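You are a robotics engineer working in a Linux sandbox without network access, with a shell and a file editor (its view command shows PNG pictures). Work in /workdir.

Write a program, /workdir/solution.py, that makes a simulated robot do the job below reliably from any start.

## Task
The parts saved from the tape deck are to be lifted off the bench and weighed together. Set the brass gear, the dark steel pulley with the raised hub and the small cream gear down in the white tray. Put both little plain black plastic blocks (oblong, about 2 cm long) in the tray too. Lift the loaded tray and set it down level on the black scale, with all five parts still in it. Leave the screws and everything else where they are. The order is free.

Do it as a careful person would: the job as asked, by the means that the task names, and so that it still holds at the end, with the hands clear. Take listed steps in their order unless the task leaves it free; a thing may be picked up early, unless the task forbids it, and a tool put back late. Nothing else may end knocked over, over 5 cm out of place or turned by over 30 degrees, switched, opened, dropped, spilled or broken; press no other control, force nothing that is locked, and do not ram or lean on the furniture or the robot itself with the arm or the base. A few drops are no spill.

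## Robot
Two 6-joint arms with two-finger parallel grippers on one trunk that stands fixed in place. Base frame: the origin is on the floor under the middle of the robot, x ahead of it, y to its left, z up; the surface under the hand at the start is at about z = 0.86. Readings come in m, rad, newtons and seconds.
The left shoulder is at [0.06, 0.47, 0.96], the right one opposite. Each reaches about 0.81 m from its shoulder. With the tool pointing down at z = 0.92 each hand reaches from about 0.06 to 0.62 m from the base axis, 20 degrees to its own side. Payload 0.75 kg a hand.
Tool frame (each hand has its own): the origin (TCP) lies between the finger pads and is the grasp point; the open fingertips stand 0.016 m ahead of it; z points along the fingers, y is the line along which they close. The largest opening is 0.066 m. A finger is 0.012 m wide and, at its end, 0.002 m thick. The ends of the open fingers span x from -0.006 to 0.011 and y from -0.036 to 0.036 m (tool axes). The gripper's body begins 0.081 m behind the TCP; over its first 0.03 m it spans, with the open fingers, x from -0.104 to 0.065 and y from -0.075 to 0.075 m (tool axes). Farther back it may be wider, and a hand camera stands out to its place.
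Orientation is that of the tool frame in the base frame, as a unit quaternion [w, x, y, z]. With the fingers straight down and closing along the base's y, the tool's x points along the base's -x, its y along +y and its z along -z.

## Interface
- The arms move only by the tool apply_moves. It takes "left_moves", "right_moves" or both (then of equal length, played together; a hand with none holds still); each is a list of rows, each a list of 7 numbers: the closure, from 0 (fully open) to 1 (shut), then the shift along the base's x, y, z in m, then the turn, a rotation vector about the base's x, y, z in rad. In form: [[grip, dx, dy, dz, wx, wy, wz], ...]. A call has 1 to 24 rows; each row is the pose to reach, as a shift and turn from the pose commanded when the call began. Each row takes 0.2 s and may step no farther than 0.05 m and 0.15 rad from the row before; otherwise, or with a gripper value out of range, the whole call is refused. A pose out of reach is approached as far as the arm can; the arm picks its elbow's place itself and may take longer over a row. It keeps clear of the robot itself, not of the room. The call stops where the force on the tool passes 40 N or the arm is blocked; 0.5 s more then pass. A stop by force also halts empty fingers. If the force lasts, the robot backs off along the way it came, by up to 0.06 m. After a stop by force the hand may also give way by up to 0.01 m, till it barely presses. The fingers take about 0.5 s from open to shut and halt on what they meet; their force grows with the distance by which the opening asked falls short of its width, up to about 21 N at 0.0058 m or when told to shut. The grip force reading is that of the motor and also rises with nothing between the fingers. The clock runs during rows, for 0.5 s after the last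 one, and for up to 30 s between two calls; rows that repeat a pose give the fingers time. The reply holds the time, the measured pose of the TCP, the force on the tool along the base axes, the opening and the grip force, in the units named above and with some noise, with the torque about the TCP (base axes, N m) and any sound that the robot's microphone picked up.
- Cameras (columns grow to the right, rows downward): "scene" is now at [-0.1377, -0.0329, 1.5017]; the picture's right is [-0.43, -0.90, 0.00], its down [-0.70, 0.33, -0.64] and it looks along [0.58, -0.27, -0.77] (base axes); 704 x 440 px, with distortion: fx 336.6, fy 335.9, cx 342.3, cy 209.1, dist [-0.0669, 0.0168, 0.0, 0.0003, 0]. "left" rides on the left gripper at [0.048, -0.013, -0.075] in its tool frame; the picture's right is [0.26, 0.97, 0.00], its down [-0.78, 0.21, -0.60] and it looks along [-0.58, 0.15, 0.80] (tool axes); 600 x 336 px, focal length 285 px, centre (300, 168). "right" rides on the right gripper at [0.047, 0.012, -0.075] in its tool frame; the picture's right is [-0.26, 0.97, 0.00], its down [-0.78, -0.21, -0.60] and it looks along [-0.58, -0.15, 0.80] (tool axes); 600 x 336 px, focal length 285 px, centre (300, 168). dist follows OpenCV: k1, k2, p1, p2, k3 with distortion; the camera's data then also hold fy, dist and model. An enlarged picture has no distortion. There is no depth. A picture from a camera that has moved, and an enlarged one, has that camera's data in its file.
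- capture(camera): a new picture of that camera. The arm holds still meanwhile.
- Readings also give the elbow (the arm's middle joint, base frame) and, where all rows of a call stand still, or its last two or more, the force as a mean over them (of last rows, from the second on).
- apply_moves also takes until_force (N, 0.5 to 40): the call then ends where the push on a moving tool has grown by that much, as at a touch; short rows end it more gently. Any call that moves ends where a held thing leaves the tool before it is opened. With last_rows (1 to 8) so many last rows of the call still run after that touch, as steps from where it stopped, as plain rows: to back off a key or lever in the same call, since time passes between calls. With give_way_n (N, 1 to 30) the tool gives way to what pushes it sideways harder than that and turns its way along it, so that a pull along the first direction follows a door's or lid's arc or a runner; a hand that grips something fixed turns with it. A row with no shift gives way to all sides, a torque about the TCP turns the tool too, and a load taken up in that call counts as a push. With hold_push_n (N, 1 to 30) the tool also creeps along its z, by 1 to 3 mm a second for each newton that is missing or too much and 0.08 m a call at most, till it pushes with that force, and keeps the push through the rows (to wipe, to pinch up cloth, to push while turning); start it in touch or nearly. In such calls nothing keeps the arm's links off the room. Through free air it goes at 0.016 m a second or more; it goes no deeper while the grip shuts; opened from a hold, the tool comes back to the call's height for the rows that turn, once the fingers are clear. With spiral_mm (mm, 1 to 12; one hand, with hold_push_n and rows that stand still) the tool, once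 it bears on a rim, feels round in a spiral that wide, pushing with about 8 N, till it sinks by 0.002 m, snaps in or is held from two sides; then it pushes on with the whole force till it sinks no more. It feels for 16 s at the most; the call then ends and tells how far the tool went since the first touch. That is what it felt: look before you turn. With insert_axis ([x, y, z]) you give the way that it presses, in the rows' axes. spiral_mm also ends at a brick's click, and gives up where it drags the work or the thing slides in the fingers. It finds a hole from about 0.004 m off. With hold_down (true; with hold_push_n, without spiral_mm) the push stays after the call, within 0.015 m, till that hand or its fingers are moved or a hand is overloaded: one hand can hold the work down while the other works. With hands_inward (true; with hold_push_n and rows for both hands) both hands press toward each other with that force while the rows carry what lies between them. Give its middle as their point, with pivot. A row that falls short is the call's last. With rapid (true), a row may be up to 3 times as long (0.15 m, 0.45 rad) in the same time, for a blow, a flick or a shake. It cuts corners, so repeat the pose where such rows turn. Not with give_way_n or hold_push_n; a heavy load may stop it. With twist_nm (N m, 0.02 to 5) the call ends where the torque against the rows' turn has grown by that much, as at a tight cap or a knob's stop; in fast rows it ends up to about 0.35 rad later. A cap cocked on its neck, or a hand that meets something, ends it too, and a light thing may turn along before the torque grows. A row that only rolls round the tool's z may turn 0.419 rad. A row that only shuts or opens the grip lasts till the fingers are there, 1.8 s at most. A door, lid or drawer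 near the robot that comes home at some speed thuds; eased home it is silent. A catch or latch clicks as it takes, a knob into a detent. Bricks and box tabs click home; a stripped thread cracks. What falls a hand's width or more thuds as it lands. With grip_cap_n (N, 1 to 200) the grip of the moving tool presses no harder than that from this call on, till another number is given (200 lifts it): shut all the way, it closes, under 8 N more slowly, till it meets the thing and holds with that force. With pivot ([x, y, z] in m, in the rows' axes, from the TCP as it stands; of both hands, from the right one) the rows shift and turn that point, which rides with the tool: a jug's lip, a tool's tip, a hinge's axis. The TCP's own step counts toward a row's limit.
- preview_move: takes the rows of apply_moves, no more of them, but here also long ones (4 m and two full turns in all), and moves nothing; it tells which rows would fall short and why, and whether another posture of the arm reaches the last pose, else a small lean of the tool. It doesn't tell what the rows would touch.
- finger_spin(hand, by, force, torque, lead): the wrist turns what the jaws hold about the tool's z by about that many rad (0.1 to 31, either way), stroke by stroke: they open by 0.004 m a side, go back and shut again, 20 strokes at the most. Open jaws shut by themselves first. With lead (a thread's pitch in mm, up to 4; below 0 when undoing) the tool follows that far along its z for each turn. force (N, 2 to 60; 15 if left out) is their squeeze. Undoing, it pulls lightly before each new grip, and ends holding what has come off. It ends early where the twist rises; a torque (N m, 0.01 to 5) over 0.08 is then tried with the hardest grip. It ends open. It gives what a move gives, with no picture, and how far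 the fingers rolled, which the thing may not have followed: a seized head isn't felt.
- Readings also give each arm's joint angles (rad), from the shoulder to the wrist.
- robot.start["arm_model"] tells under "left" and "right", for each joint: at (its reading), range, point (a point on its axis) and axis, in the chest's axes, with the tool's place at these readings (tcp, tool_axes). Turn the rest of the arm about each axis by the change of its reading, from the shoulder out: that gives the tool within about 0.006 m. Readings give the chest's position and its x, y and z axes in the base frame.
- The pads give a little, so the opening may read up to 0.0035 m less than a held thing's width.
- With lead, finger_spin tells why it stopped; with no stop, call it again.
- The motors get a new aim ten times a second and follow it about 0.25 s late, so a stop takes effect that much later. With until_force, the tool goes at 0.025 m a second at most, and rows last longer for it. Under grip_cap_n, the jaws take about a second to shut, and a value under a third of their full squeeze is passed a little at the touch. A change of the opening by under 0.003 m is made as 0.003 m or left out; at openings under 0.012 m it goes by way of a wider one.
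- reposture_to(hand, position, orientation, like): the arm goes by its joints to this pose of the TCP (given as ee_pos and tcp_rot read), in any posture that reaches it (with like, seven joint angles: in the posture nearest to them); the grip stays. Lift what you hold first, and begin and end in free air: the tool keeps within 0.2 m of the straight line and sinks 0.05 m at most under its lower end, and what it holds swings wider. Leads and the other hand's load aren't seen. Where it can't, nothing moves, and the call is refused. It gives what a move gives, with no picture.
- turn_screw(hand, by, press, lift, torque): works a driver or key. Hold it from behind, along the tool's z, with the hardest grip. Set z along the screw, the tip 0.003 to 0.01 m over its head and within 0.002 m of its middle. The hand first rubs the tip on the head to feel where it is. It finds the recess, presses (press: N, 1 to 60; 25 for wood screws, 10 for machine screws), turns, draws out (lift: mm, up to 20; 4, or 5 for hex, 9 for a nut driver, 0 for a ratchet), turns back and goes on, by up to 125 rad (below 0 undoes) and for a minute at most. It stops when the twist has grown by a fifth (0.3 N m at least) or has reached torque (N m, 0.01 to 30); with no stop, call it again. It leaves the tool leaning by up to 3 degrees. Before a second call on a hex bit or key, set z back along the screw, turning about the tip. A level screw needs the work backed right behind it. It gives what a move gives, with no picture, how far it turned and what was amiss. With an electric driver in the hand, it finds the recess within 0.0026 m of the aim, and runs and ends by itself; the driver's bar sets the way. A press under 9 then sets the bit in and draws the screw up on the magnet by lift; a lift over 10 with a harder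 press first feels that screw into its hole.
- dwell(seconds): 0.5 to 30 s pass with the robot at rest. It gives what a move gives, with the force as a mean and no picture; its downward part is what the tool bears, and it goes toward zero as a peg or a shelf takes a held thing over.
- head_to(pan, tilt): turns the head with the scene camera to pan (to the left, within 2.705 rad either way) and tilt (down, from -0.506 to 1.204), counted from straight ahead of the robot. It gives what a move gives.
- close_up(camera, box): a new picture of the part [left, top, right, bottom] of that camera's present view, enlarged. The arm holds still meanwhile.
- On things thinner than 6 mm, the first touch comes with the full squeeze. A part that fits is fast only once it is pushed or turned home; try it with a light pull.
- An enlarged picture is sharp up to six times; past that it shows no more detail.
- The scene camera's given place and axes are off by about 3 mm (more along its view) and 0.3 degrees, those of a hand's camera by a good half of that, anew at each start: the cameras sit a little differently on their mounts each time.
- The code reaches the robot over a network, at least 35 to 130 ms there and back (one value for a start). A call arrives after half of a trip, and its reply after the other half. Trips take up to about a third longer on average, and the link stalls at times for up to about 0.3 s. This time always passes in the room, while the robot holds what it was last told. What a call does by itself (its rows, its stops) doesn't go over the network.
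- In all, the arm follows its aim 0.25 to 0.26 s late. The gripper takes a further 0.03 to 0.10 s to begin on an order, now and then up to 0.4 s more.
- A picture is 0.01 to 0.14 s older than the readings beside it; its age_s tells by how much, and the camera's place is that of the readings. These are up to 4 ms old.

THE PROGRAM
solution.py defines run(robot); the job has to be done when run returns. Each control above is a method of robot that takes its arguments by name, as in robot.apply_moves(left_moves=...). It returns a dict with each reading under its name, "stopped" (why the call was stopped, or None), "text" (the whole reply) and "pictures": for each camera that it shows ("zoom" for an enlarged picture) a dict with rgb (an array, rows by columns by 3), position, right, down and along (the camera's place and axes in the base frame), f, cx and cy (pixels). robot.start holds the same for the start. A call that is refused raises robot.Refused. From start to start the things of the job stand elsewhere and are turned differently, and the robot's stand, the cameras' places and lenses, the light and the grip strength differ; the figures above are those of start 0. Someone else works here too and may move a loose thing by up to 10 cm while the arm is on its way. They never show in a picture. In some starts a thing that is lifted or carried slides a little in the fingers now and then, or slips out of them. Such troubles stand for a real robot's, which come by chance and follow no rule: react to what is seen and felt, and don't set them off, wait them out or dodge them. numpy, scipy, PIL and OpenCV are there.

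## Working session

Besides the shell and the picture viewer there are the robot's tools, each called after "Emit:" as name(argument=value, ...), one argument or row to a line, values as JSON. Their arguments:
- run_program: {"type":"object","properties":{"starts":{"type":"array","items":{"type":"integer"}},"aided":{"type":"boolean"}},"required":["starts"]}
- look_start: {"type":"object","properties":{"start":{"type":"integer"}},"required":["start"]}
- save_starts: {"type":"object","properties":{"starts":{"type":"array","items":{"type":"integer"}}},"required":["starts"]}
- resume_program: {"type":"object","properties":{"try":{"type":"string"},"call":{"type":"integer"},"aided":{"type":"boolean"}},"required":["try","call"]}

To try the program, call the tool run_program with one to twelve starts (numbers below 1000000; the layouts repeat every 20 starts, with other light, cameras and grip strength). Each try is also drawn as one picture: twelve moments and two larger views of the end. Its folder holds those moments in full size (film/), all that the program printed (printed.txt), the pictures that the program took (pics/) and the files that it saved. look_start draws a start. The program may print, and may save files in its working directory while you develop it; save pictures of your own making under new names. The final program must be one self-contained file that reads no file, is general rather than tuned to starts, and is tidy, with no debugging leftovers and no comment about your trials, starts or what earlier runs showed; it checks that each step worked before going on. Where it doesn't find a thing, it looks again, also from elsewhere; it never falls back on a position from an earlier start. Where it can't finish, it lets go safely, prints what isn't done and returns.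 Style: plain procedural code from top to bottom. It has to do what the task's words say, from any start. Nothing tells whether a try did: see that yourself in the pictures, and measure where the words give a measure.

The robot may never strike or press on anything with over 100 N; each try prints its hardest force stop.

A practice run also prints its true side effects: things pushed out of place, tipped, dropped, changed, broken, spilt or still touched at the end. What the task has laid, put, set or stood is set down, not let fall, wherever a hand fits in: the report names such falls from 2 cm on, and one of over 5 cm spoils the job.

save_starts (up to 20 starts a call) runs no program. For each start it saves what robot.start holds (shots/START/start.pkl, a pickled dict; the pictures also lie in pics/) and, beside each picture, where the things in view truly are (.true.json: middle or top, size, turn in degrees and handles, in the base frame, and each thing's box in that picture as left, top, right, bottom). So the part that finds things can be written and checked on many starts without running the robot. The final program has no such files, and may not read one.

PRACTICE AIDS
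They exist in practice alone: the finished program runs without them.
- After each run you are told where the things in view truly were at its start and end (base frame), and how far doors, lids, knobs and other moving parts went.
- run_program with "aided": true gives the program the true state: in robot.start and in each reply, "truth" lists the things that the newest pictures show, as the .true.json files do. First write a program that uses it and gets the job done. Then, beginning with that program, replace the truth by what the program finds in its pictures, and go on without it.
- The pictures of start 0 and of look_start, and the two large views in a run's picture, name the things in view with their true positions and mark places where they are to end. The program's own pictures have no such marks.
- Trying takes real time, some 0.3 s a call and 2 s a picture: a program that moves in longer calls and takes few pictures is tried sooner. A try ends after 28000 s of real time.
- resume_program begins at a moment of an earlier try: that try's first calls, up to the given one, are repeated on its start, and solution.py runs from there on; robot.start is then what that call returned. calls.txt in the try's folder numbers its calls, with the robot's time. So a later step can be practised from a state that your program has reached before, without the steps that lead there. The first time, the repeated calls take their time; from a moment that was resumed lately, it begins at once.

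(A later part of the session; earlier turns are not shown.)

Emit:
run_program(
  starts=[510,511,512,513,514,515,516,517,518,519],
)

```text
start 510: the program ran to its end; ended at 346 s after 340 calls; force stops 0; side effects: none; picture: runs/021_start510/film.png
truly, at the start (base frame, m): brass gear middle [0.289, 0.081, 0.866], turned -73.0 degrees; drip tray top [0.281, -0.103, 0.863], turned 153.0 degrees; drive pulley middle [0.35, 0.225, 0.867], turned -93.0 degrees; nylon pinion middle [0.406, 0.13, 0.866], turned -179.0 degrees; catch block middle [0.489, -0.136, 0.864], turned 130.0 degrees; drip tray middle [0.281, -0.103, 0.868], turned 153.0 degrees; catch block middle [0.295, 0.023, 0.864], turned -112.0 degrees; parts scale middle [0.345, -0.336, 0.869], turned 180.0 degrees; parts scale tare button middle [0.29, -0.25, 0.879], slid to -0.0 (shut 0.0, open 0.002); stripped tape transport middle [0.515, 0.05, 0.868], turned -87.0 degrees; wire basket middle [0.38, 0.35, 0.894], turned -90.0 degrees; 4.5 x 6 mm washer screw middle [0.547, -0.117, 0.866], turned -127.0 degrees; channel bracket middle [0.559, -0.031, 0.864], turned -81.0 degrees; 5 x 6 mm washer screw middle [0.553, -0.108, 0.865], turned -167.0 degrees; universal joint middle [0.556, -0.141, 0.867], turned 86.0 degrees; joint yoke middle [0.569, -0.147, 0.867], turned to 2.2 degrees (shut -40.0, open 40.0)
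truly, at the end (base frame, m): brass gear middle [0.388, -0.345, 0.888], turned -123.0 degrees; drip tray top [0.348, -0.351, 0.881], turned -180.0 degrees; drive pulley middle [0.305, -0.361, 0.889], turned -107.0 degrees; nylon pinion middle [0.349, -0.373, 0.888], turned -157.0 degrees; catch block middle [0.299, -0.315, 0.886], turned -177.0 degrees; drip tray middle [0.348, -0.351, 0.886], turned -180.0 degrees; catch block middle [0.393, -0.388, 0.886], turned 168.0 degrees; parts scale middle [0.345, -0.336, 0.869], turned 180.0 degrees; wire basket middle [0.38, 0.35, 0.894], turned -90.0 degrees; felt oil applicator middle [0.28, -0.71, 0.886], turned -90.0 degrees; bath start key middle [0.498, 0.515, 0.901], slid to -0.0 (shut 0.0, open 0.002); jug of deionised water middle [0.34, 0.77, 0.994], turned 0.0 degrees; parts scale tare button middle [0.29, -0.25, 0.879], slid to -0.0 (shut 0.0, open 0.002); bath timer middle [0.492, 0.61, 0.895], turned to 0.0 degrees (shut -45.0, open 45.0); input selector middle [0.525, -0.57, 0.891], turned to -55.0 degrees (shut -55.0, open 55.0); bath lid middle [0.568, 0.56, 0.992], turned to -0.0 degrees (shut 0.0, open 100.0)
truly, parts that move: parts scale tare button slides from 0 (shut) to 2 (open) mm: -0 at the start, -0 to -0 on the way, -0 at the end; joint yoke turns from -40 (shut) to 40 (open) degrees: 2.2 at the start, 2.2 to 2.2 on the way, 2.2 at the end; bath start key slides from 0 (shut) to 2 (open) mm: -0 at the start, -0 to -0 on the way, -0 at the end; bath lid turns from 0 (shut) to 100 (open) degrees: -0 at the start, -0 to -0 on the way, -0 at the end; input selector turns from -55 (shut) to 55 (open) degrees: -55 at the start, -55 to -55 on the way, -55 at the end; bath timer turns from -45 (shut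) to 45 (open) degrees: 0 at the start, 0 to 0 on the way, 0 at the end; volume knob turns from -135 (shut) to 135 (open) degrees: -135 at the start, -135 to -135 on the way, -135 at the end; inner nylon roller turns from 0 (shut) to 360 (open) degrees: -0 at the start, -0 to -0 on the way, -0 at the end
The tray stands on the scale with all five parts in it.

start 511: the program ran to its end; ended at 335 s after 324 calls; force stops 0; side effects: none; picture: runs/021_start511/film.png
truly, at the start (base frame, m): brass gear middle [0.258, 0.11, 0.866], turned 13.0 degrees; drip tray top [0.277, -0.097, 0.863], turned -84.0 degrees; drive pulley middle [0.394, 0.178, 0.867], turned -176.0 degrees; nylon pinion middle [0.465, 0.174, 0.866], turned 27.0 degrees; catch block middle [0.434, -0.082, 0.864], turned -98.0 degrees; drip tray middle [0.277, -0.097, 0.868], turned -84.0 degrees; catch block middle [0.398, -0.062, 0.864], turned 135.0 degrees; parts scale middle [0.313, -0.424, 0.869], turned -11.0 degrees; stripped tape transport middle [0.515, 0.05, 0.868], turned -87.0 degrees; thin panel nut middle [0.539, -0.148, 0.861], turned -72.0 degrees; universal joint middle [0.556, -0.141, 0.867], turned 86.0 degrees; 4.5 x 6 mm washer screw middle [0.547, -0.117, 0.866], turned -127.0 degrees; wire basket middle [0.38, 0.35, 0.894], turned -90.0 degrees; 5 x 6 mm washer screw middle [0.553, -0.108, 0.865], turned -167.0 degrees; joint yoke middle [0.569, -0.147, 0.867], turned to 2.2 degrees (shut -40.0, open 40.0); channel bracket middle [0.559, -0.031, 0.864], turned -81.0 degrees
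truly, at the end (base frame, m): brass gear middle [0.268, -0.412, 0.888], turned -91.0 degrees; drip tray top [0.311, -0.408, 0.881], turned 168.0 degrees; drive pulley middle [0.353, -0.406, 0.889], turned 28.0 degrees; nylon pinion middle [0.31, -0.405, 0.888], turned -117.0 degrees; catch block middle [0.276, -0.364, 0.886], turned -179.0 degrees; drip tray middle [0.311, -0.408, 0.886], turned 168.0 degrees; catch block middle [0.34, -0.452, 0.886], turned -19.0 degrees; parts scale middle [0.313, -0.424, 0.869], turned -11.0 degrees; parts scale tare button middle [0.35, -0.519, 0.879], slid to -0.0 (shut 0.0, open 0.002); wire basket middle [0.38, 0.35, 0.894], turned -90.0 degrees; felt oil applicator middle [0.28, -0.71, 0.886], turned -90.0 degrees; bath start key middle [0.498, 0.515, 0.901], slid to -0.0 (shut 0.0, open 0.002); bath timer middle [0.492, 0.61, 0.895], turned to 0.0 degrees (shut -45.0, open 45.0); bath lid middle [0.568, 0.56, 0.992], turned to -0.0 degrees (shut 0.0, open 100.0); input selector middle [0.525, -0.57, 0.891], turned to -55.0 degrees (shut -55.0, open 55.0); flat screwdriver middle [0.475, -0.68, 0.875], turned -87.0 degrees
truly, parts that move: joint yoke turns from -40 (shut) to 40 (open) degrees: 2.2 at the start, 2.2 to 2.2 on the way, 2.2 at the end; parts scale tare button slides from 0 (shut) to 2 (open) mm: -0 at the start, -0 to -0 on the way, -0 at the end; input selector turns from -55 (shut) to 55 (open) degrees: -55 at the start, -55 to -55 on the way, -55 at the end; volume knob turns from -135 (shut) to 135 (open) degrees: -135 at the start, -135 to -135 on the way, -135 at the end; bath start key slides from 0 (shut) to 2 (open) mm: -0 at the start, -0 to -0 on the way, -0 at the end; bath timer turns from -45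 (shut) to 45 (open) degrees: 0 at the start, 0 to 0 on the way, 0 at the end; bath lid turns from 0 (shut) to 100 (open) degrees: -0 at the start, -0 to -0 on the way, -0 at the end; dryer start key slides from 0 (shut) to 2 (open) mm: -0 at the start, -0 to -0 on the way, -0 at the end
The tray stands on the scale with all five parts in it.

start 512: the program ran to its end; ended at 362 s after 344 calls; force stops 0; side effects: none; picture: runs/021_start512/film.png
truly, at the start (base frame, m): brass gear middle [0.253, 0.136, 0.866], turned -129.0 degrees; drip tray top [0.303, -0.093, 0.863], turned -169.0 degrees; drive pulley middle [0.375, 0.182, 0.867], turned -54.0 degrees; nylon pinion middle [0.394, 0.116, 0.866], turned -9.0 degrees; catch block middle [0.453, -0.102, 0.864], turned 140.0 degrees; drip tray middle [0.303, -0.093, 0.868], turned -169.0 degrees; catch block middle [0.324, 0.05, 0.864], turned 128.0 degrees; parts scale middle [0.331, -0.404, 0.869], turned -9.0 degrees; push rivet middle [0.524, -0.144, 0.863], turned -37.0 degrees; 3 x 10 mm flange screw middle [0.535, -0.173, 0.863], turned 41.0 degrees; thin panel nut middle [0.539, -0.148, 0.861], turned -72.0 degrees; stripped tape transport middle [0.515, 0.05, 0.868], turned -87.0 degrees; 3.5 x 8 mm mushroom head screw middle [0.549, -0.153, 0.863], turned -58.0 degrees; 4.5 x 6 mm washer screw middle [0.547, -0.117, 0.866], turned -127.0 degrees; universal joint middle [0.556, -0.141, 0.867], turned 86.0 degrees; 3.5 x 4 mm flange screw middle [0.548, -0.103, 0.864], turned -90.0 degrees
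truly, at the end (base frame, m): brass gear middle [0.289, -0.411, 0.888], turned 161.0 degrees; drip tray top [0.335, -0.4, 0.881], turned 171.0 degrees; drive pulley middle [0.355, -0.387, 0.889], turned -96.0 degrees; nylon pinion middle [0.365, -0.445, 0.888], turned -42.0 degrees; catch block middle [0.296, -0.371, 0.886], turned 174.0 degrees; drip tray middle [0.335, -0.4, 0.886], turned 171.0 degrees; catch block middle [0.395, -0.406, 0.886], turned 80.0 degrees; parts scale middle [0.331, -0.404, 0.869], turned -9.0 degrees; parts scale tare button middle [0.372, -0.497, 0.879], slid to -0.0 (shut 0.0, open 0.002); wire basket middle [0.38, 0.35, 0.894], turned -90.0 degrees; felt oil applicator middle [0.28, -0.71, 0.886], turned -90.0 degrees; bath start key middle [0.498, 0.515, 0.901], slid to -0.0 (shut 0.0, open 0.002); bath timer middle [0.492, 0.61, 0.895], turned to 0.0 degrees (shut -45.0, open 45.0); bath lid middle [0.568, 0.56, 0.992], turned to -0.0 degrees (shut 0.0, open 100.0); input selector middle [0.525, -0.57, 0.891], turned to -55.0 degrees (shut -55.0, open 55.0); flat screwdriver middle [0.475, -0.68, 0.875], turned -87.0 degrees
truly, parts that move: bath start key slides from 0 (shut) to 2 (open) mm: -0 at the start, -0 to -0 on the way, -0 at the end; parts scale tare button slides from 0 (shut) to 2 (open) mm: -0 at the start, -0 to -0 on the way, -0 at the end; bath lid turns from 0 (shut) to 100 (open) degrees: -0 at the start, -0 to -0 on the way, -0 at the end; input selector turns from -55 (shut) to 55 (open) degrees: -55 at the start, -55 to -55 on the way, -55 at the end; volume knob turns from -135 (shut) to 135 (open) degrees: -135 at the start, -135 to -135 on the way, -135 at the end; bath timer turns from -45 (shut) to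 45 (open) degrees: 0 at the start, 0 to 0 on the way, 0 at the end
The tray stands on the scale with all five parts in it.

start 513: the program ran to its end; ended at 390 s after 350 calls; force stops 0; side effects: none; picture: runs/021_start513/film.png
truly, at the start (base frame, m): brass gear middle [0.419, 0.265, 0.866], turned 52.0 degrees; drip tray top [0.358, -0.044, 0.863], turned -109.0 degrees; drive pulley middle [0.298, 0.239, 0.867], turned -6.0 degrees; nylon pinion middle [0.559, 0.174, 0.866], turned 156.0 degrees; catch block middle [0.527, 0.008, 0.864], turned -92.0 degrees; drip tray middle [0.358, -0.044, 0.868], turned -109.0 degrees; catch block middle [0.445, 0.088, 0.864], turned -173.0 degrees; parts scale middle [0.354, -0.339, 0.869], turned -69.0 degrees; stripped tape transport middle [0.565, 0.1, 0.868], turned -87.0 degrees; wire basket middle [0.43, 0.4, 0.894], turned -90.0 degrees; push rivet middle [0.574, -0.094, 0.863], turned -37.0 degrees; 3 x 10 mm flange screw middle [0.585, -0.123, 0.863], turned 41.0 degrees; thin panel nut middle [0.589, -0.098, 0.861], turned -72.0 degrees; channel bracket middle [0.609, 0.019, 0.864], turned -81.0 degrees; 4.5 x 6 mm washer screw middle [0.597, -0.067, 0.866], turned -127.0 degrees; sponge middle [0.56, 0.38, 0.876]
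truly, at the end (base frame, m): brass gear middle [0.391, -0.365, 0.888], turned 42.0 degrees; drip tray top [0.364, -0.331, 0.881], turned -68.0 degrees; drive pulley middle [0.337, -0.301, 0.889], turned 25.0 degrees; nylon pinion middle [0.378, -0.294, 0.888], turned -107.0 degrees; catch block middle [0.377, -0.264, 0.886], turned -84.0 degrees; drip tray middle [0.364, -0.331, 0.886], turned -68.0 degrees; catch block middle [0.355, -0.348, 0.886], turned 139.0 degrees; parts scale middle [0.354, -0.339, 0.869], turned -69.0 degrees; parts scale tare button middle [0.294, -0.422, 0.879], slid to -0.0 (shut 0.0, open 0.002); felt oil applicator middle [0.33, -0.66, 0.886], turned -90.0 degrees; wire basket middle [0.43, 0.4, 0.894], turned -90.0 degrees; tin of oiled felt middle [0.43, -0.705, 0.866], turned -90.0 degrees; bath start key middle [0.548, 0.565, 0.901], slid to -0.0 (shut 0.0, open 0.002); flat screwdriver middle [0.525, -0.63, 0.875], turned -87.0 degrees; input selector middle [0.575, -0.52, 0.891], turned to -55.0 degrees (shut -55.0, open 55.0); jug of deionised water middle [0.39, 0.82, 0.994], turned 0.0 degrees
truly, parts that move: bath start key slides from 0 (shut) to 2 (open) mm: -0 at the start, -0 to -0 on the way, -0 at the end; parts scale tare button slides from 0 (shut) to 2 (open) mm: -0 at the start, -0 to -0 on the way, -0 at the end; input selector turns from -55 (shut) to 55 (open) degrees: -55 at the start, -55 to -55 on the way, -55 at the end; volume knob turns from -135 (shut) to 135 (open) degrees: -135 at the start, -135 to -135 on the way, -135 at the end; vice jaw slides from 0 (shut) to 80 (open) mm: 0 at the start, 0 to 0 on the way, 0 at the end
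The tray stands on the scale with all five parts in it.

start 514: the program ran to its end; ended at 328 s after 323 calls; force stops 0; side effects: none; picture: runs/021_start514/film.png
truly, at the start (base frame, m): brass gear middle [0.337, 0.136, 0.866], turned 177.0 degrees; drip tray top [0.335, -0.034, 0.863], turned 65.0 degrees; drive pulley middle [0.284, 0.306, 0.867], turned 157.0 degrees; nylon pinion middle [0.531, 0.196, 0.866], turned -115.0 degrees; catch block middle [0.515, -0.016, 0.864], turned 171.0 degrees; drip tray middle [0.335, -0.034, 0.868], turned 65.0 degrees; catch block middle [0.421, 0.163, 0.864], turned -174.0 degrees; parts scale middle [0.37, -0.297, 0.869], turned -173.0 degrees; parts scale tare button middle [0.305, -0.218, 0.879], slid to -0.0 (shut 0.0, open 0.002); wire basket middle [0.43, 0.4, 0.894], turned -90.0 degrees; sponge middle [0.56, 0.38, 0.876]; stripped tape transport middle [0.565, 0.1, 0.868], turned -87.0 degrees; 4.5 x 6 mm washer screw middle [0.597, -0.067, 0.866], turned -127.0 degrees; 5 x 6 mm washer screw middle [0.603, -0.058, 0.865], turned -167.0 degrees; universal joint middle [0.606, -0.091, 0.867], turned 86.0 degrees; channel bracket middle [0.609, 0.019, 0.864], turned -81.0 degrees
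truly, at the end (base frame, m): brass gear middle [0.337, -0.307, 0.888], turned 82.0 degrees; drip tray top [0.377, -0.313, 0.881], turned 6.0 degrees; drive pulley middle [0.403, -0.297, 0.889], turned 75.0 degrees; nylon pinion middle [0.421, -0.341, 0.888], turned -115.0 degrees; catch block middle [0.381, -0.329, 0.886], turned -124.0 degrees; drip tray middle [0.377, -0.313, 0.886], turned 6.0 degrees; catch block middle [0.351, -0.356, 0.886], turned 173.0 degrees; parts scale middle [0.37, -0.297, 0.869], turned -173.0 degrees; felt oil applicator middle [0.33, -0.66, 0.886], turned -90.0 degrees; wire basket middle [0.43, 0.4, 0.894], turned -90.0 degrees; tin of oiled felt middle [0.43, -0.705, 0.866], turned -90.0 degrees; parts scale tare button middle [0.305, -0.218, 0.879], slid to -0.0 (shut 0.0, open 0.002); bath start key middle [0.548, 0.565, 0.901], slid to -0.0 (shut 0.0, open 0.002); flat screwdriver middle [0.525, -0.63, 0.875], turned -87.0 degrees; input selector middle [0.575, -0.52, 0.891], turned to -55.0 degrees (shut -55.0, open 55.0); jug of deionised water middle [0.39, 0.82, 0.994], turned 0.0 degrees
truly, parts that move: parts scale tare button slides from 0 (shut) to 2 (open) mm: -0 at the start, -0 to -0 on the way, -0 at the end; bath start key slides from 0 (shut) to 2 (open) mm: -0 at the start, -0 to -0 on the way, -0 at the end; input selector turns from -55 (shut) to 55 (open) degrees: -55 at the start, -55 to -55 on the way, -55 at the end; joint yoke turns from -40 (shut) to 40 (open) degrees: 2.2 at the start, 2.2 to 2.2 on the way, 2.2 at the end; volume knob turns from -135 (shut) to 135 (open) degrees: -135 at the start, -135 to -135 on the way, -135 at the end
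The tray stands on the scale with all five parts in it.

start 515: the program ran to its end; ended at 359 s after 336 calls; force stops 0; side effects: none; picture: runs/021_start515/film.png
truly, at the start (base frame, m): brass gear middle [0.238, 0.184, 0.866], turned 171.0 degrees; drip tray top [0.299, -0.138, 0.863], turned 109.0 degrees; drive pulley middle [0.328, 0.217, 0.867], turned 151.0 degrees; nylon pinion middle [0.266, 0.105, 0.866], turned 79.0 degrees; catch block middle [0.605, -0.132, 0.864], turned -159.0 degrees; drip tray middle [0.299, -0.138, 0.868], turned 109.0 degrees; catch block middle [0.408, -0.016, 0.864], turned 52.0 degrees; parts scale middle [0.32, -0.363, 0.869], turned 1.0 degrees; stripped tape transport middle [0.515, 0.05, 0.868], turned -87.0 degrees; wire basket middle [0.38, 0.35, 0.894], turned -90.0 degrees; sponge middle [0.51, 0.33, 0.876]; 3 x 10 mm flange screw middle [0.535, -0.173, 0.863], turned 41.0 degrees; channel bracket middle [0.559, -0.031, 0.864], turned -81.0 degrees; thin panel nut middle [0.539, -0.148, 0.861], turned -72.0 degrees; 4.5 x 6 mm washer screw middle [0.547, -0.117, 0.866], turned -127.0 degrees; 3 x 8 mm tapping screw middle [0.544, -0.18, 0.862], turned -37.0 degrees
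truly, at the end (base frame, m): brass gear middle [0.284, -0.349, 0.888], turned 51.0 degrees; drip tray top [0.32, -0.349, 0.881], turned 0.0 degrees; drive pulley middle [0.358, -0.34, 0.889], turned -3.0 degrees; nylon pinion middle [0.343, -0.391, 0.888], turned -89.0 degrees; catch block middle [0.266, -0.318, 0.886], turned 104.0 degrees; drip tray middle [0.32, -0.349, 0.886], turned 0.0 degrees; catch block middle [0.319, -0.366, 0.886], turned -35.0 degrees; parts scale middle [0.32, -0.363, 0.869], turned 1.0 degrees; parts scale tare button middle [0.376, -0.448, 0.879], slid to -0.0 (shut 0.0, open 0.002); wire basket middle [0.38, 0.35, 0.894], turned -90.0 degrees; felt oil applicator middle [0.28, -0.71, 0.886], turned -90.0 degrees; bath start key middle [0.498, 0.515, 0.901], slid to -0.0 (shut 0.0, open 0.002); jug of deionised water middle [0.34, 0.77, 0.994], turned 0.0 degrees; input selector middle [0.525, -0.57, 0.891], turned to -55.0 degrees (shut -55.0, open 55.0); bath timer middle [0.492, 0.61, 0.895], turned to 0.0 degrees (shut -45.0, open 45.0); bath lid middle [0.568, 0.56, 0.992], turned to -0.0 degrees (shut 0.0, open 100.0)
truly, parts that move: bath start key slides from 0 (shut) to 2 (open) mm: -0 at the start, -0 to -0 on the way, -0 at the end; bath timer turns from -45 (shut) to 45 (open) degrees: 0 at the start, 0 to 0 on the way, 0 at the end; bath lid turns from 0 (shut) to 100 (open) degrees: -0 at the start, -0 to -0 on the way, -0 at the end; parts scale tare button slides from 0 (shut) to 2 (open) mm: -0 at the start, -0 to -0 on the way, -0 at the end; input selector turns from -55 (shut) to 55 (open) degrees: -55 at the start, -55 to -55 on the way, -55 at the end; volume knob turns from -135 (shut) to 135 (open) degrees: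 -135 at the start, -135 to -135 on the way, -135 at the end; joint yoke turns from -40 (shut) to 40 (open) degrees: 2.2 at the start, 2.2 to 2.2 on the way, 2.2 at the end; inner nylon roller turns from 0 (shut) to 360 (open) degrees: -0 at the start, -0 to -0 on the way, -0 at the end
The tray stands on the scale with all five parts in it.

start 516: the program ran to its end; ended at 322 s after 313 calls; force stops 0; side effects: none; picture: runs/021_start516/film.png
truly, at the start (base frame, m): brass gear middle [0.395, 0.042, 0.866], turned -113.0 degrees; drip tray top [0.396, -0.088, 0.863], turned -172.0 degrees; drive pulley middle [0.318, 0.235, 0.867], turned 135.0 degrees; nylon pinion middle [0.539, 0.233, 0.866], turned -155.0 degrees; catch block middle [0.537, -0.106, 0.864], turned 175.0 degrees; drip tray middle [0.396, -0.088, 0.868], turned -172.0 degrees; catch block middle [0.422, 0.14, 0.864], turned 176.0 degrees; parts scale middle [0.346, -0.323, 0.869], turned -108.0 degrees; parts scale tare button middle [0.247, -0.349, 0.879], slid to -0.0 (shut 0.0, open 0.002); stripped tape transport middle [0.565, 0.1, 0.868], turned -87.0 degrees; wire basket middle [0.43, 0.4, 0.894], turned -90.0 degrees; thin panel nut middle [0.589, -0.098, 0.861], turned -72.0 degrees; 3.5 x 8 mm mushroom head screw middle [0.599, -0.103, 0.863], turned -58.0 degrees; universal joint middle [0.606, -0.091, 0.867], turned 86.0 degrees; 4.5 x 6 mm washer screw middle [0.597, -0.067, 0.866], turned -127.0 degrees; 3.5 x 4 mm flange screw middle [0.598, -0.053, 0.864], turned -90.0 degrees
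truly, at the end (base frame, m): brass gear middle [0.35, -0.369, 0.888], turned -108.0 degrees; drip tray top [0.359, -0.327, 0.881], turned -108.0 degrees; drive pulley middle [0.36, -0.294, 0.889], turned 167.0 degrees; nylon pinion middle [0.313, -0.356, 0.888], turned -146.0 degrees; catch block middle [0.404, -0.3, 0.886], turned -12.0 degrees; drip tray middle [0.359, -0.327, 0.886], turned -108.0 degrees; catch block middle [0.339, -0.33, 0.886], turned -70.0 degrees; parts scale middle [0.346, -0.323, 0.869], turned -108.0 degrees; parts scale tare button middle [0.247, -0.349, 0.879], slid to -0.0 (shut 0.0, open 0.002); felt oil applicator middle [0.33, -0.66, 0.886], turned -90.0 degrees; wire basket middle [0.43, 0.4, 0.894], turned -90.0 degrees; tin of oiled felt middle [0.43, -0.705, 0.866], turned -90.0 degrees; flat screwdriver middle [0.525, -0.63, 0.875], turned -87.0 degrees; bath start key middle [0.548, 0.565, 0.901], slid to -0.0 (shut 0.0, open 0.002); input selector middle [0.575, -0.52, 0.891], turned to -55.0 degrees (shut -55.0, open 55.0); volume knob middle [0.575, -0.585, 0.891], turned to -135.0 degrees (shut -135.0, open 135.0)
truly, parts that move: parts scale tare button slides from 0 (shut) to 2 (open) mm: -0 at the start, -0 to -0 on the way, -0 at the end; bath start key slides from 0 (shut) to 2 (open) mm: -0 at the start, -0 to -0 on the way, -0 at the end; input selector turns from -55 (shut) to 55 (open) degrees: -55 at the start, -55 to -55 on the way, -55 at the end; volume knob turns from -135 (shut) to 135 (open) degrees: -135 at the start, -135 to -135 on the way, -135 at the end; bath timer turns from -45 (shut) to 45 (open) degrees: 0 at the start, 0 to 0 on the way, 0 at the end
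The tray stands on the scale with all five parts in it.

start 517: the program ran to its end; ended at 333 s after 312 calls; force stops 0; side effects: none; picture: runs/021_start517/film.png
truly, at the start (base frame, m): brass gear middle [0.219, 0.185, 0.866], turned -157.0 degrees; drip tray top [0.308, -0.091, 0.863], turned -86.0 degrees; drive pulley middle [0.381, 0.198, 0.867], turned 171.0 degrees; nylon pinion middle [0.406, 0.096, 0.866], turned -138.0 degrees; catch block middle [0.479, 0.027, 0.864], turned -20.0 degrees; drip tray middle [0.308, -0.091, 0.868], turned -86.0 degrees; catch block middle [0.356, 0.142, 0.864], turned 149.0 degrees; parts scale middle [0.31, -0.327, 0.869], turned -15.0 degrees; stripped tape transport middle [0.515, 0.1, 0.868], turned -87.0 degrees; wire basket middle [0.38, 0.4, 0.894], turned -90.0 degrees; sponge middle [0.51, 0.38, 0.876]; channel bracket middle [0.559, 0.019, 0.864], turned -81.0 degrees; 4.5 x 6 mm washer screw middle [0.547, -0.067, 0.866], turned -127.0 degrees; universal joint middle [0.556, -0.091, 0.867], turned 86.0 degrees; 5 x 6 mm washer screw middle [0.553, -0.058, 0.865], turned -167.0 degrees; joint yoke middle [0.569, -0.097, 0.867], turned to 2.2 degrees (shut -40.0, open 40.0)
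truly, at the end (base frame, m): brass gear middle [0.291, -0.318, 0.888], turned 89.0 degrees; drip tray top [0.311, -0.315, 0.881], turned 165.0 degrees; drive pulley middle [0.355, -0.32, 0.889], turned 44.0 degrees; nylon pinion middle [0.268, -0.276, 0.888], turned 21.0 degrees; catch block middle [0.251, -0.315, 0.886], turned -108.0 degrees; drip tray middle [0.311, -0.315, 0.886], turned 165.0 degrees; catch block middle [0.337, -0.359, 0.886], turned 152.0 degrees; parts scale middle [0.31, -0.327, 0.869], turned -15.0 degrees; parts scale tare button middle [0.342, -0.424, 0.879], slid to -0.0 (shut 0.0, open 0.002); wire basket middle [0.38, 0.4, 0.894], turned -90.0 degrees; felt oil applicator middle [0.28, -0.66, 0.886], turned -90.0 degrees; bath start key middle [0.498, 0.565, 0.901], slid to -0.0 (shut 0.0, open 0.002); input selector middle [0.525, -0.52, 0.891], turned to -55.0 degrees (shut -55.0, open 55.0); flat screwdriver middle [0.475, -0.63, 0.875], turned -87.0 degrees; tin of oiled felt middle [0.38, -0.705, 0.866], turned -90.0 degrees; volume knob middle [0.525, -0.585, 0.891], turned to -135.0 degrees (shut -135.0, open 135.0)
truly, parts that move: joint yoke turns from -40 (shut) to 40 (open) degrees: 2.2 at the start, 2.2 to 2.2 on the way, 2.2 at the end; bath lid turns from 0 (shut) to 100 (open) degrees: -0 at the start, -0 to -0 on the way, -0 at the end; parts scale tare button slides from 0 (shut) to 2 (open) mm: -0 at the start, -0 to -0 on the way, -0 at the end; input selector turns from -55 (shut) to 55 (open) degrees: -55 at the start, -55 to -55 on the way, -55 at the end; volume knob turns from -135 (shut) to 135 (open) degrees: -135 at the start, -135 to -135 on the way, -135 at the end; bath start key slides from 0 (shut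) to 2 (open) mm: -0 at the start, -0 to -0 on the way, -0 at the end
The tray stands on the scale with all five parts in it.

start 518: the program ran to its end; ended at 389 s after 353 calls; force stops 1, the hardest at 40 N; side effects: none; picture: runs/021_start518/film.png
truly, at the start (base frame, m): brass gear middle [0.324, 0.211, 0.866], turned 78.0 degrees; drip tray top [0.362, -0.034, 0.863], turned -76.0 degrees; drive pulley middle [0.454, 0.285, 0.867], turned 172.0 degrees; nylon pinion middle [0.509, 0.189, 0.866], turned -8.0 degrees; catch block middle [0.549, -0.152, 0.864], turned 90.0 degrees; drip tray middle [0.362, -0.034, 0.868], turned -76.0 degrees; catch block middle [0.482, -0.039, 0.864], turned 12.0 degrees; parts scale middle [0.36, -0.312, 0.869], turned 137.0 degrees; parts scale tare button middle [0.378, -0.211, 0.879], slid to -0.0 (shut 0.0, open 0.002); stripped tape transport middle [0.565, 0.1, 0.868], turned -87.0 degrees; wire basket middle [0.43, 0.4, 0.894], turned -90.0 degrees; channel bracket middle [0.609, 0.019, 0.864], turned -81.0 degrees; sponge middle [0.56, 0.38, 0.876]; 4.5 x 6 mm washer screw middle [0.597, -0.067, 0.866], turned -127.0 degrees; universal joint middle [0.606, -0.091, 0.867], turned 86.0 degrees; clutch disc middle [0.681, 0.035, 0.863], turned -88.0 degrees
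truly, at the end (base frame, m): brass gear middle [0.312, -0.291, 0.888], turned -99.0 degrees; drip tray top [0.349, -0.316, 0.881], turned 138.0 degrees; drive pulley middle [0.384, -0.332, 0.889], turned -8.0 degrees; nylon pinion middle [0.337, -0.327, 0.888], turned -151.0 degrees; catch block middle [0.349, -0.26, 0.886], turned -41.0 degrees; drip tray middle [0.349, -0.316, 0.886], turned 138.0 degrees; catch block middle [0.365, -0.378, 0.886], turned 139.0 degrees; parts scale middle [0.36, -0.312, 0.869], turned 137.0 degrees; felt oil applicator middle [0.33, -0.66, 0.886], turned -90.0 degrees; wire basket middle [0.43, 0.4, 0.894], turned -90.0 degrees; tin of oiled felt middle [0.43, -0.705, 0.866], turned -90.0 degrees; bath start key middle [0.548, 0.565, 0.901], slid to -0.0 (shut 0.0, open 0.002); flat screwdriver middle [0.525, -0.63, 0.875], turned -87.0 degrees; parts scale tare button middle [0.378, -0.211, 0.879], slid to -0.0 (shut 0.0, open 0.002); input selector middle [0.575, -0.52, 0.891], turned to -55.0 degrees (shut -55.0, open 55.0); jug of deionised water middle [0.39, 0.82, 0.994], turned 0.0 degrees
truly, parts that move: parts scale tare button slides from 0 (shut) to 2 (open) mm: -0 at the start, -0 to -0 on the way, -0 at the end; bath start key slides from 0 (shut) to 2 (open) mm: -0 at the start, -0 to -0 on the way, -0 at the end; bath timer turns from -45 (shut) to 45 (open) degrees: 0 at the start, 0 to 0 on the way, 0 at the end; bath lid turns from 0 (shut) to 100 (open) degrees: -0 at the start, -0 to -0 on the way, -0 at the end; input selector turns from -55 (shut) to 55 (open) degrees: -55 at the start, -55 to -55 on the way, -55 at the end; volume knob turns from -135 (shut) to 135 (open) degrees: -135 at the start,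 -135 to -135 on the way, -135 at the end; joint yoke turns from -40 (shut) to 40 (open) degrees: 2.2 at the start, 2.2 to 2.2 on the way, 2.2 at the end; joint cross turns from -40 (shut) to 40 (open) degrees: -30.9 at the start, -30.9 to -30.9 on the way, -30.9 at the end
The tray stands on the scale with all five parts in it.

start 519: the program ran to its end; ended at 320 s after 316 calls; force stops 0; side effects: none; picture: runs/021_start519/film.png
truly, at the start (base frame, m): brass gear middle [0.381, 0.132, 0.866], turned -170.0 degrees; drip tray top [0.379, -0.091, 0.863], turned 176.0 degrees; drive pulley middle [0.502, 0.152, 0.867], turned -68.0 degrees; nylon pinion middle [0.29, 0.105, 0.866], turned 115.0 degrees; catch block middle [0.513, -0.038, 0.864], turned 28.0 degrees; drip tray middle [0.379, -0.091, 0.868], turned 176.0 degrees; catch block middle [0.536, -0.121, 0.864], turned -168.0 degrees; parts scale middle [0.39, -0.316, 0.869], turned 9.0 degrees; 4.5 x 6 mm washer screw middle [0.597, -0.117, 0.866], turned -127.0 degrees; parts scale tare button middle [0.457, -0.393, 0.879], slid to -0.0 (shut 0.0, open 0.002); universal joint middle [0.606, -0.141, 0.867], turned 86.0 degrees; 5 x 6 mm washer screw middle [0.603, -0.108, 0.865], turned -167.0 degrees; joint yoke middle [0.619, -0.147, 0.867], turned to 2.2 degrees (shut -40.0, open 40.0); channel bracket middle [0.609, -0.031, 0.864], turned -81.0 degrees; stripped tape transport middle [0.565, 0.05, 0.868], turned -87.0 degrees; wire basket middle [0.43, 0.35, 0.894], turned -90.0 degrees
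truly, at the end (base frame, m): brass gear middle [0.343, -0.325, 0.888], turned -155.0 degrees; drip tray top [0.379, -0.306, 0.881], turned -171.0 degrees; drive pulley middle [0.407, -0.303, 0.889], turned -85.0 degrees; nylon pinion middle [0.349, -0.281, 0.888], turned 137.0 degrees; catch block middle [0.447, -0.33, 0.886], turned -24.0 degrees; drip tray middle [0.379, -0.306, 0.886], turned -171.0 degrees; catch block middle [0.437, -0.276, 0.886], turned -138.0 degrees; parts scale middle [0.39, -0.316, 0.869], turned 9.0 degrees; felt oil applicator middle [0.33, -0.71, 0.886], turned -90.0 degrees; wire basket middle [0.43, 0.35, 0.894], turned -90.0 degrees; parts scale tare button middle [0.457, -0.393, 0.879], slid to -0.0 (shut 0.0, open 0.002); jug of deionised water middle [0.39, 0.77, 0.994], turned 0.0 degrees; bath start key middle [0.548, 0.515, 0.901], slid to -0.0 (shut 0.0, open 0.002); bath timer middle [0.542, 0.61, 0.895], turned to 0.0 degrees (shut -45.0, open 45.0); bath lid middle [0.618, 0.56, 0.992], turned to -0.0 degrees (shut 0.0, open 100.0); tin of oiled felt middle [0.43, -0.755, 0.866], turned -90.0 degrees
truly, parts that move: parts scale tare button slides from 0 (shut) to 2 (open) mm: -0 at the start, -0 to -0 on the way, -0 at the end; joint yoke turns from -40 (shut) to 40 (open) degrees: 2.2 at the start, 2.2 to 2.2 on the way, 2.2 at the end; bath start key slides from 0 (shut) to 2 (open) mm: -0 at the start, -0 to -0 on the way, -0 at the end; bath timer turns from -45 (shut) to 45 (open) degrees: 0 at the start, 0 to 0 on the way, 0 at the end; input selector turns from -55 (shut) to 55 (open) degrees: -55 at the start, -55 to -55 on the way, -55 at the end; bath lid turns from 0 (shut) to 100 (open) degrees: -0 at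 the start, -0 to -0 on the way, -0 at the end
The tray stands on the scale with all five parts in it.
```

```bash
cd /workdir; ls; grep -n STOPPED runs/021_start518/notes.txt; for d in runs/021_*; do echo $d; cat $d/printed.txt | tail -3; done
```

```text
__pycache__
dev
mk.sh
mkfinal.sh
pics
runs
shots
solution.py
start0
tile.py
31:[81] STOPPED stopped in row 8 (left hand): the held thing left the tool; the commanded pose is now the measured one
116:[341] STOPPED stopped in row 2 (right hand): the force on the tool passed its limit at 40 N (the readings are from after the stop); the commanded pose is now the measured one
runs/021_start510
The tray stands on the scale with all five parts in it.
runs/021_start511
The tray stands on the scale with all five parts in it.
runs/021_start512
The tray stands on the scale with all five parts in it.
runs/021_start513
The tray stands on the scale with all five parts in it.
runs/021_start514
The tray stands on the scale with all five parts in it.
runs/021_start515
The tray stands on the scale with all five parts in it.
runs/021_start516
The tray stands on the scale with all five parts in it.
runs/021_start517
The tray stands on the scale with all five parts in it.
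runs/021_start518
The tray stands on the scale with all five parts in it.
runs/021_start519
The tray stands on the scale with all five parts in it.
```

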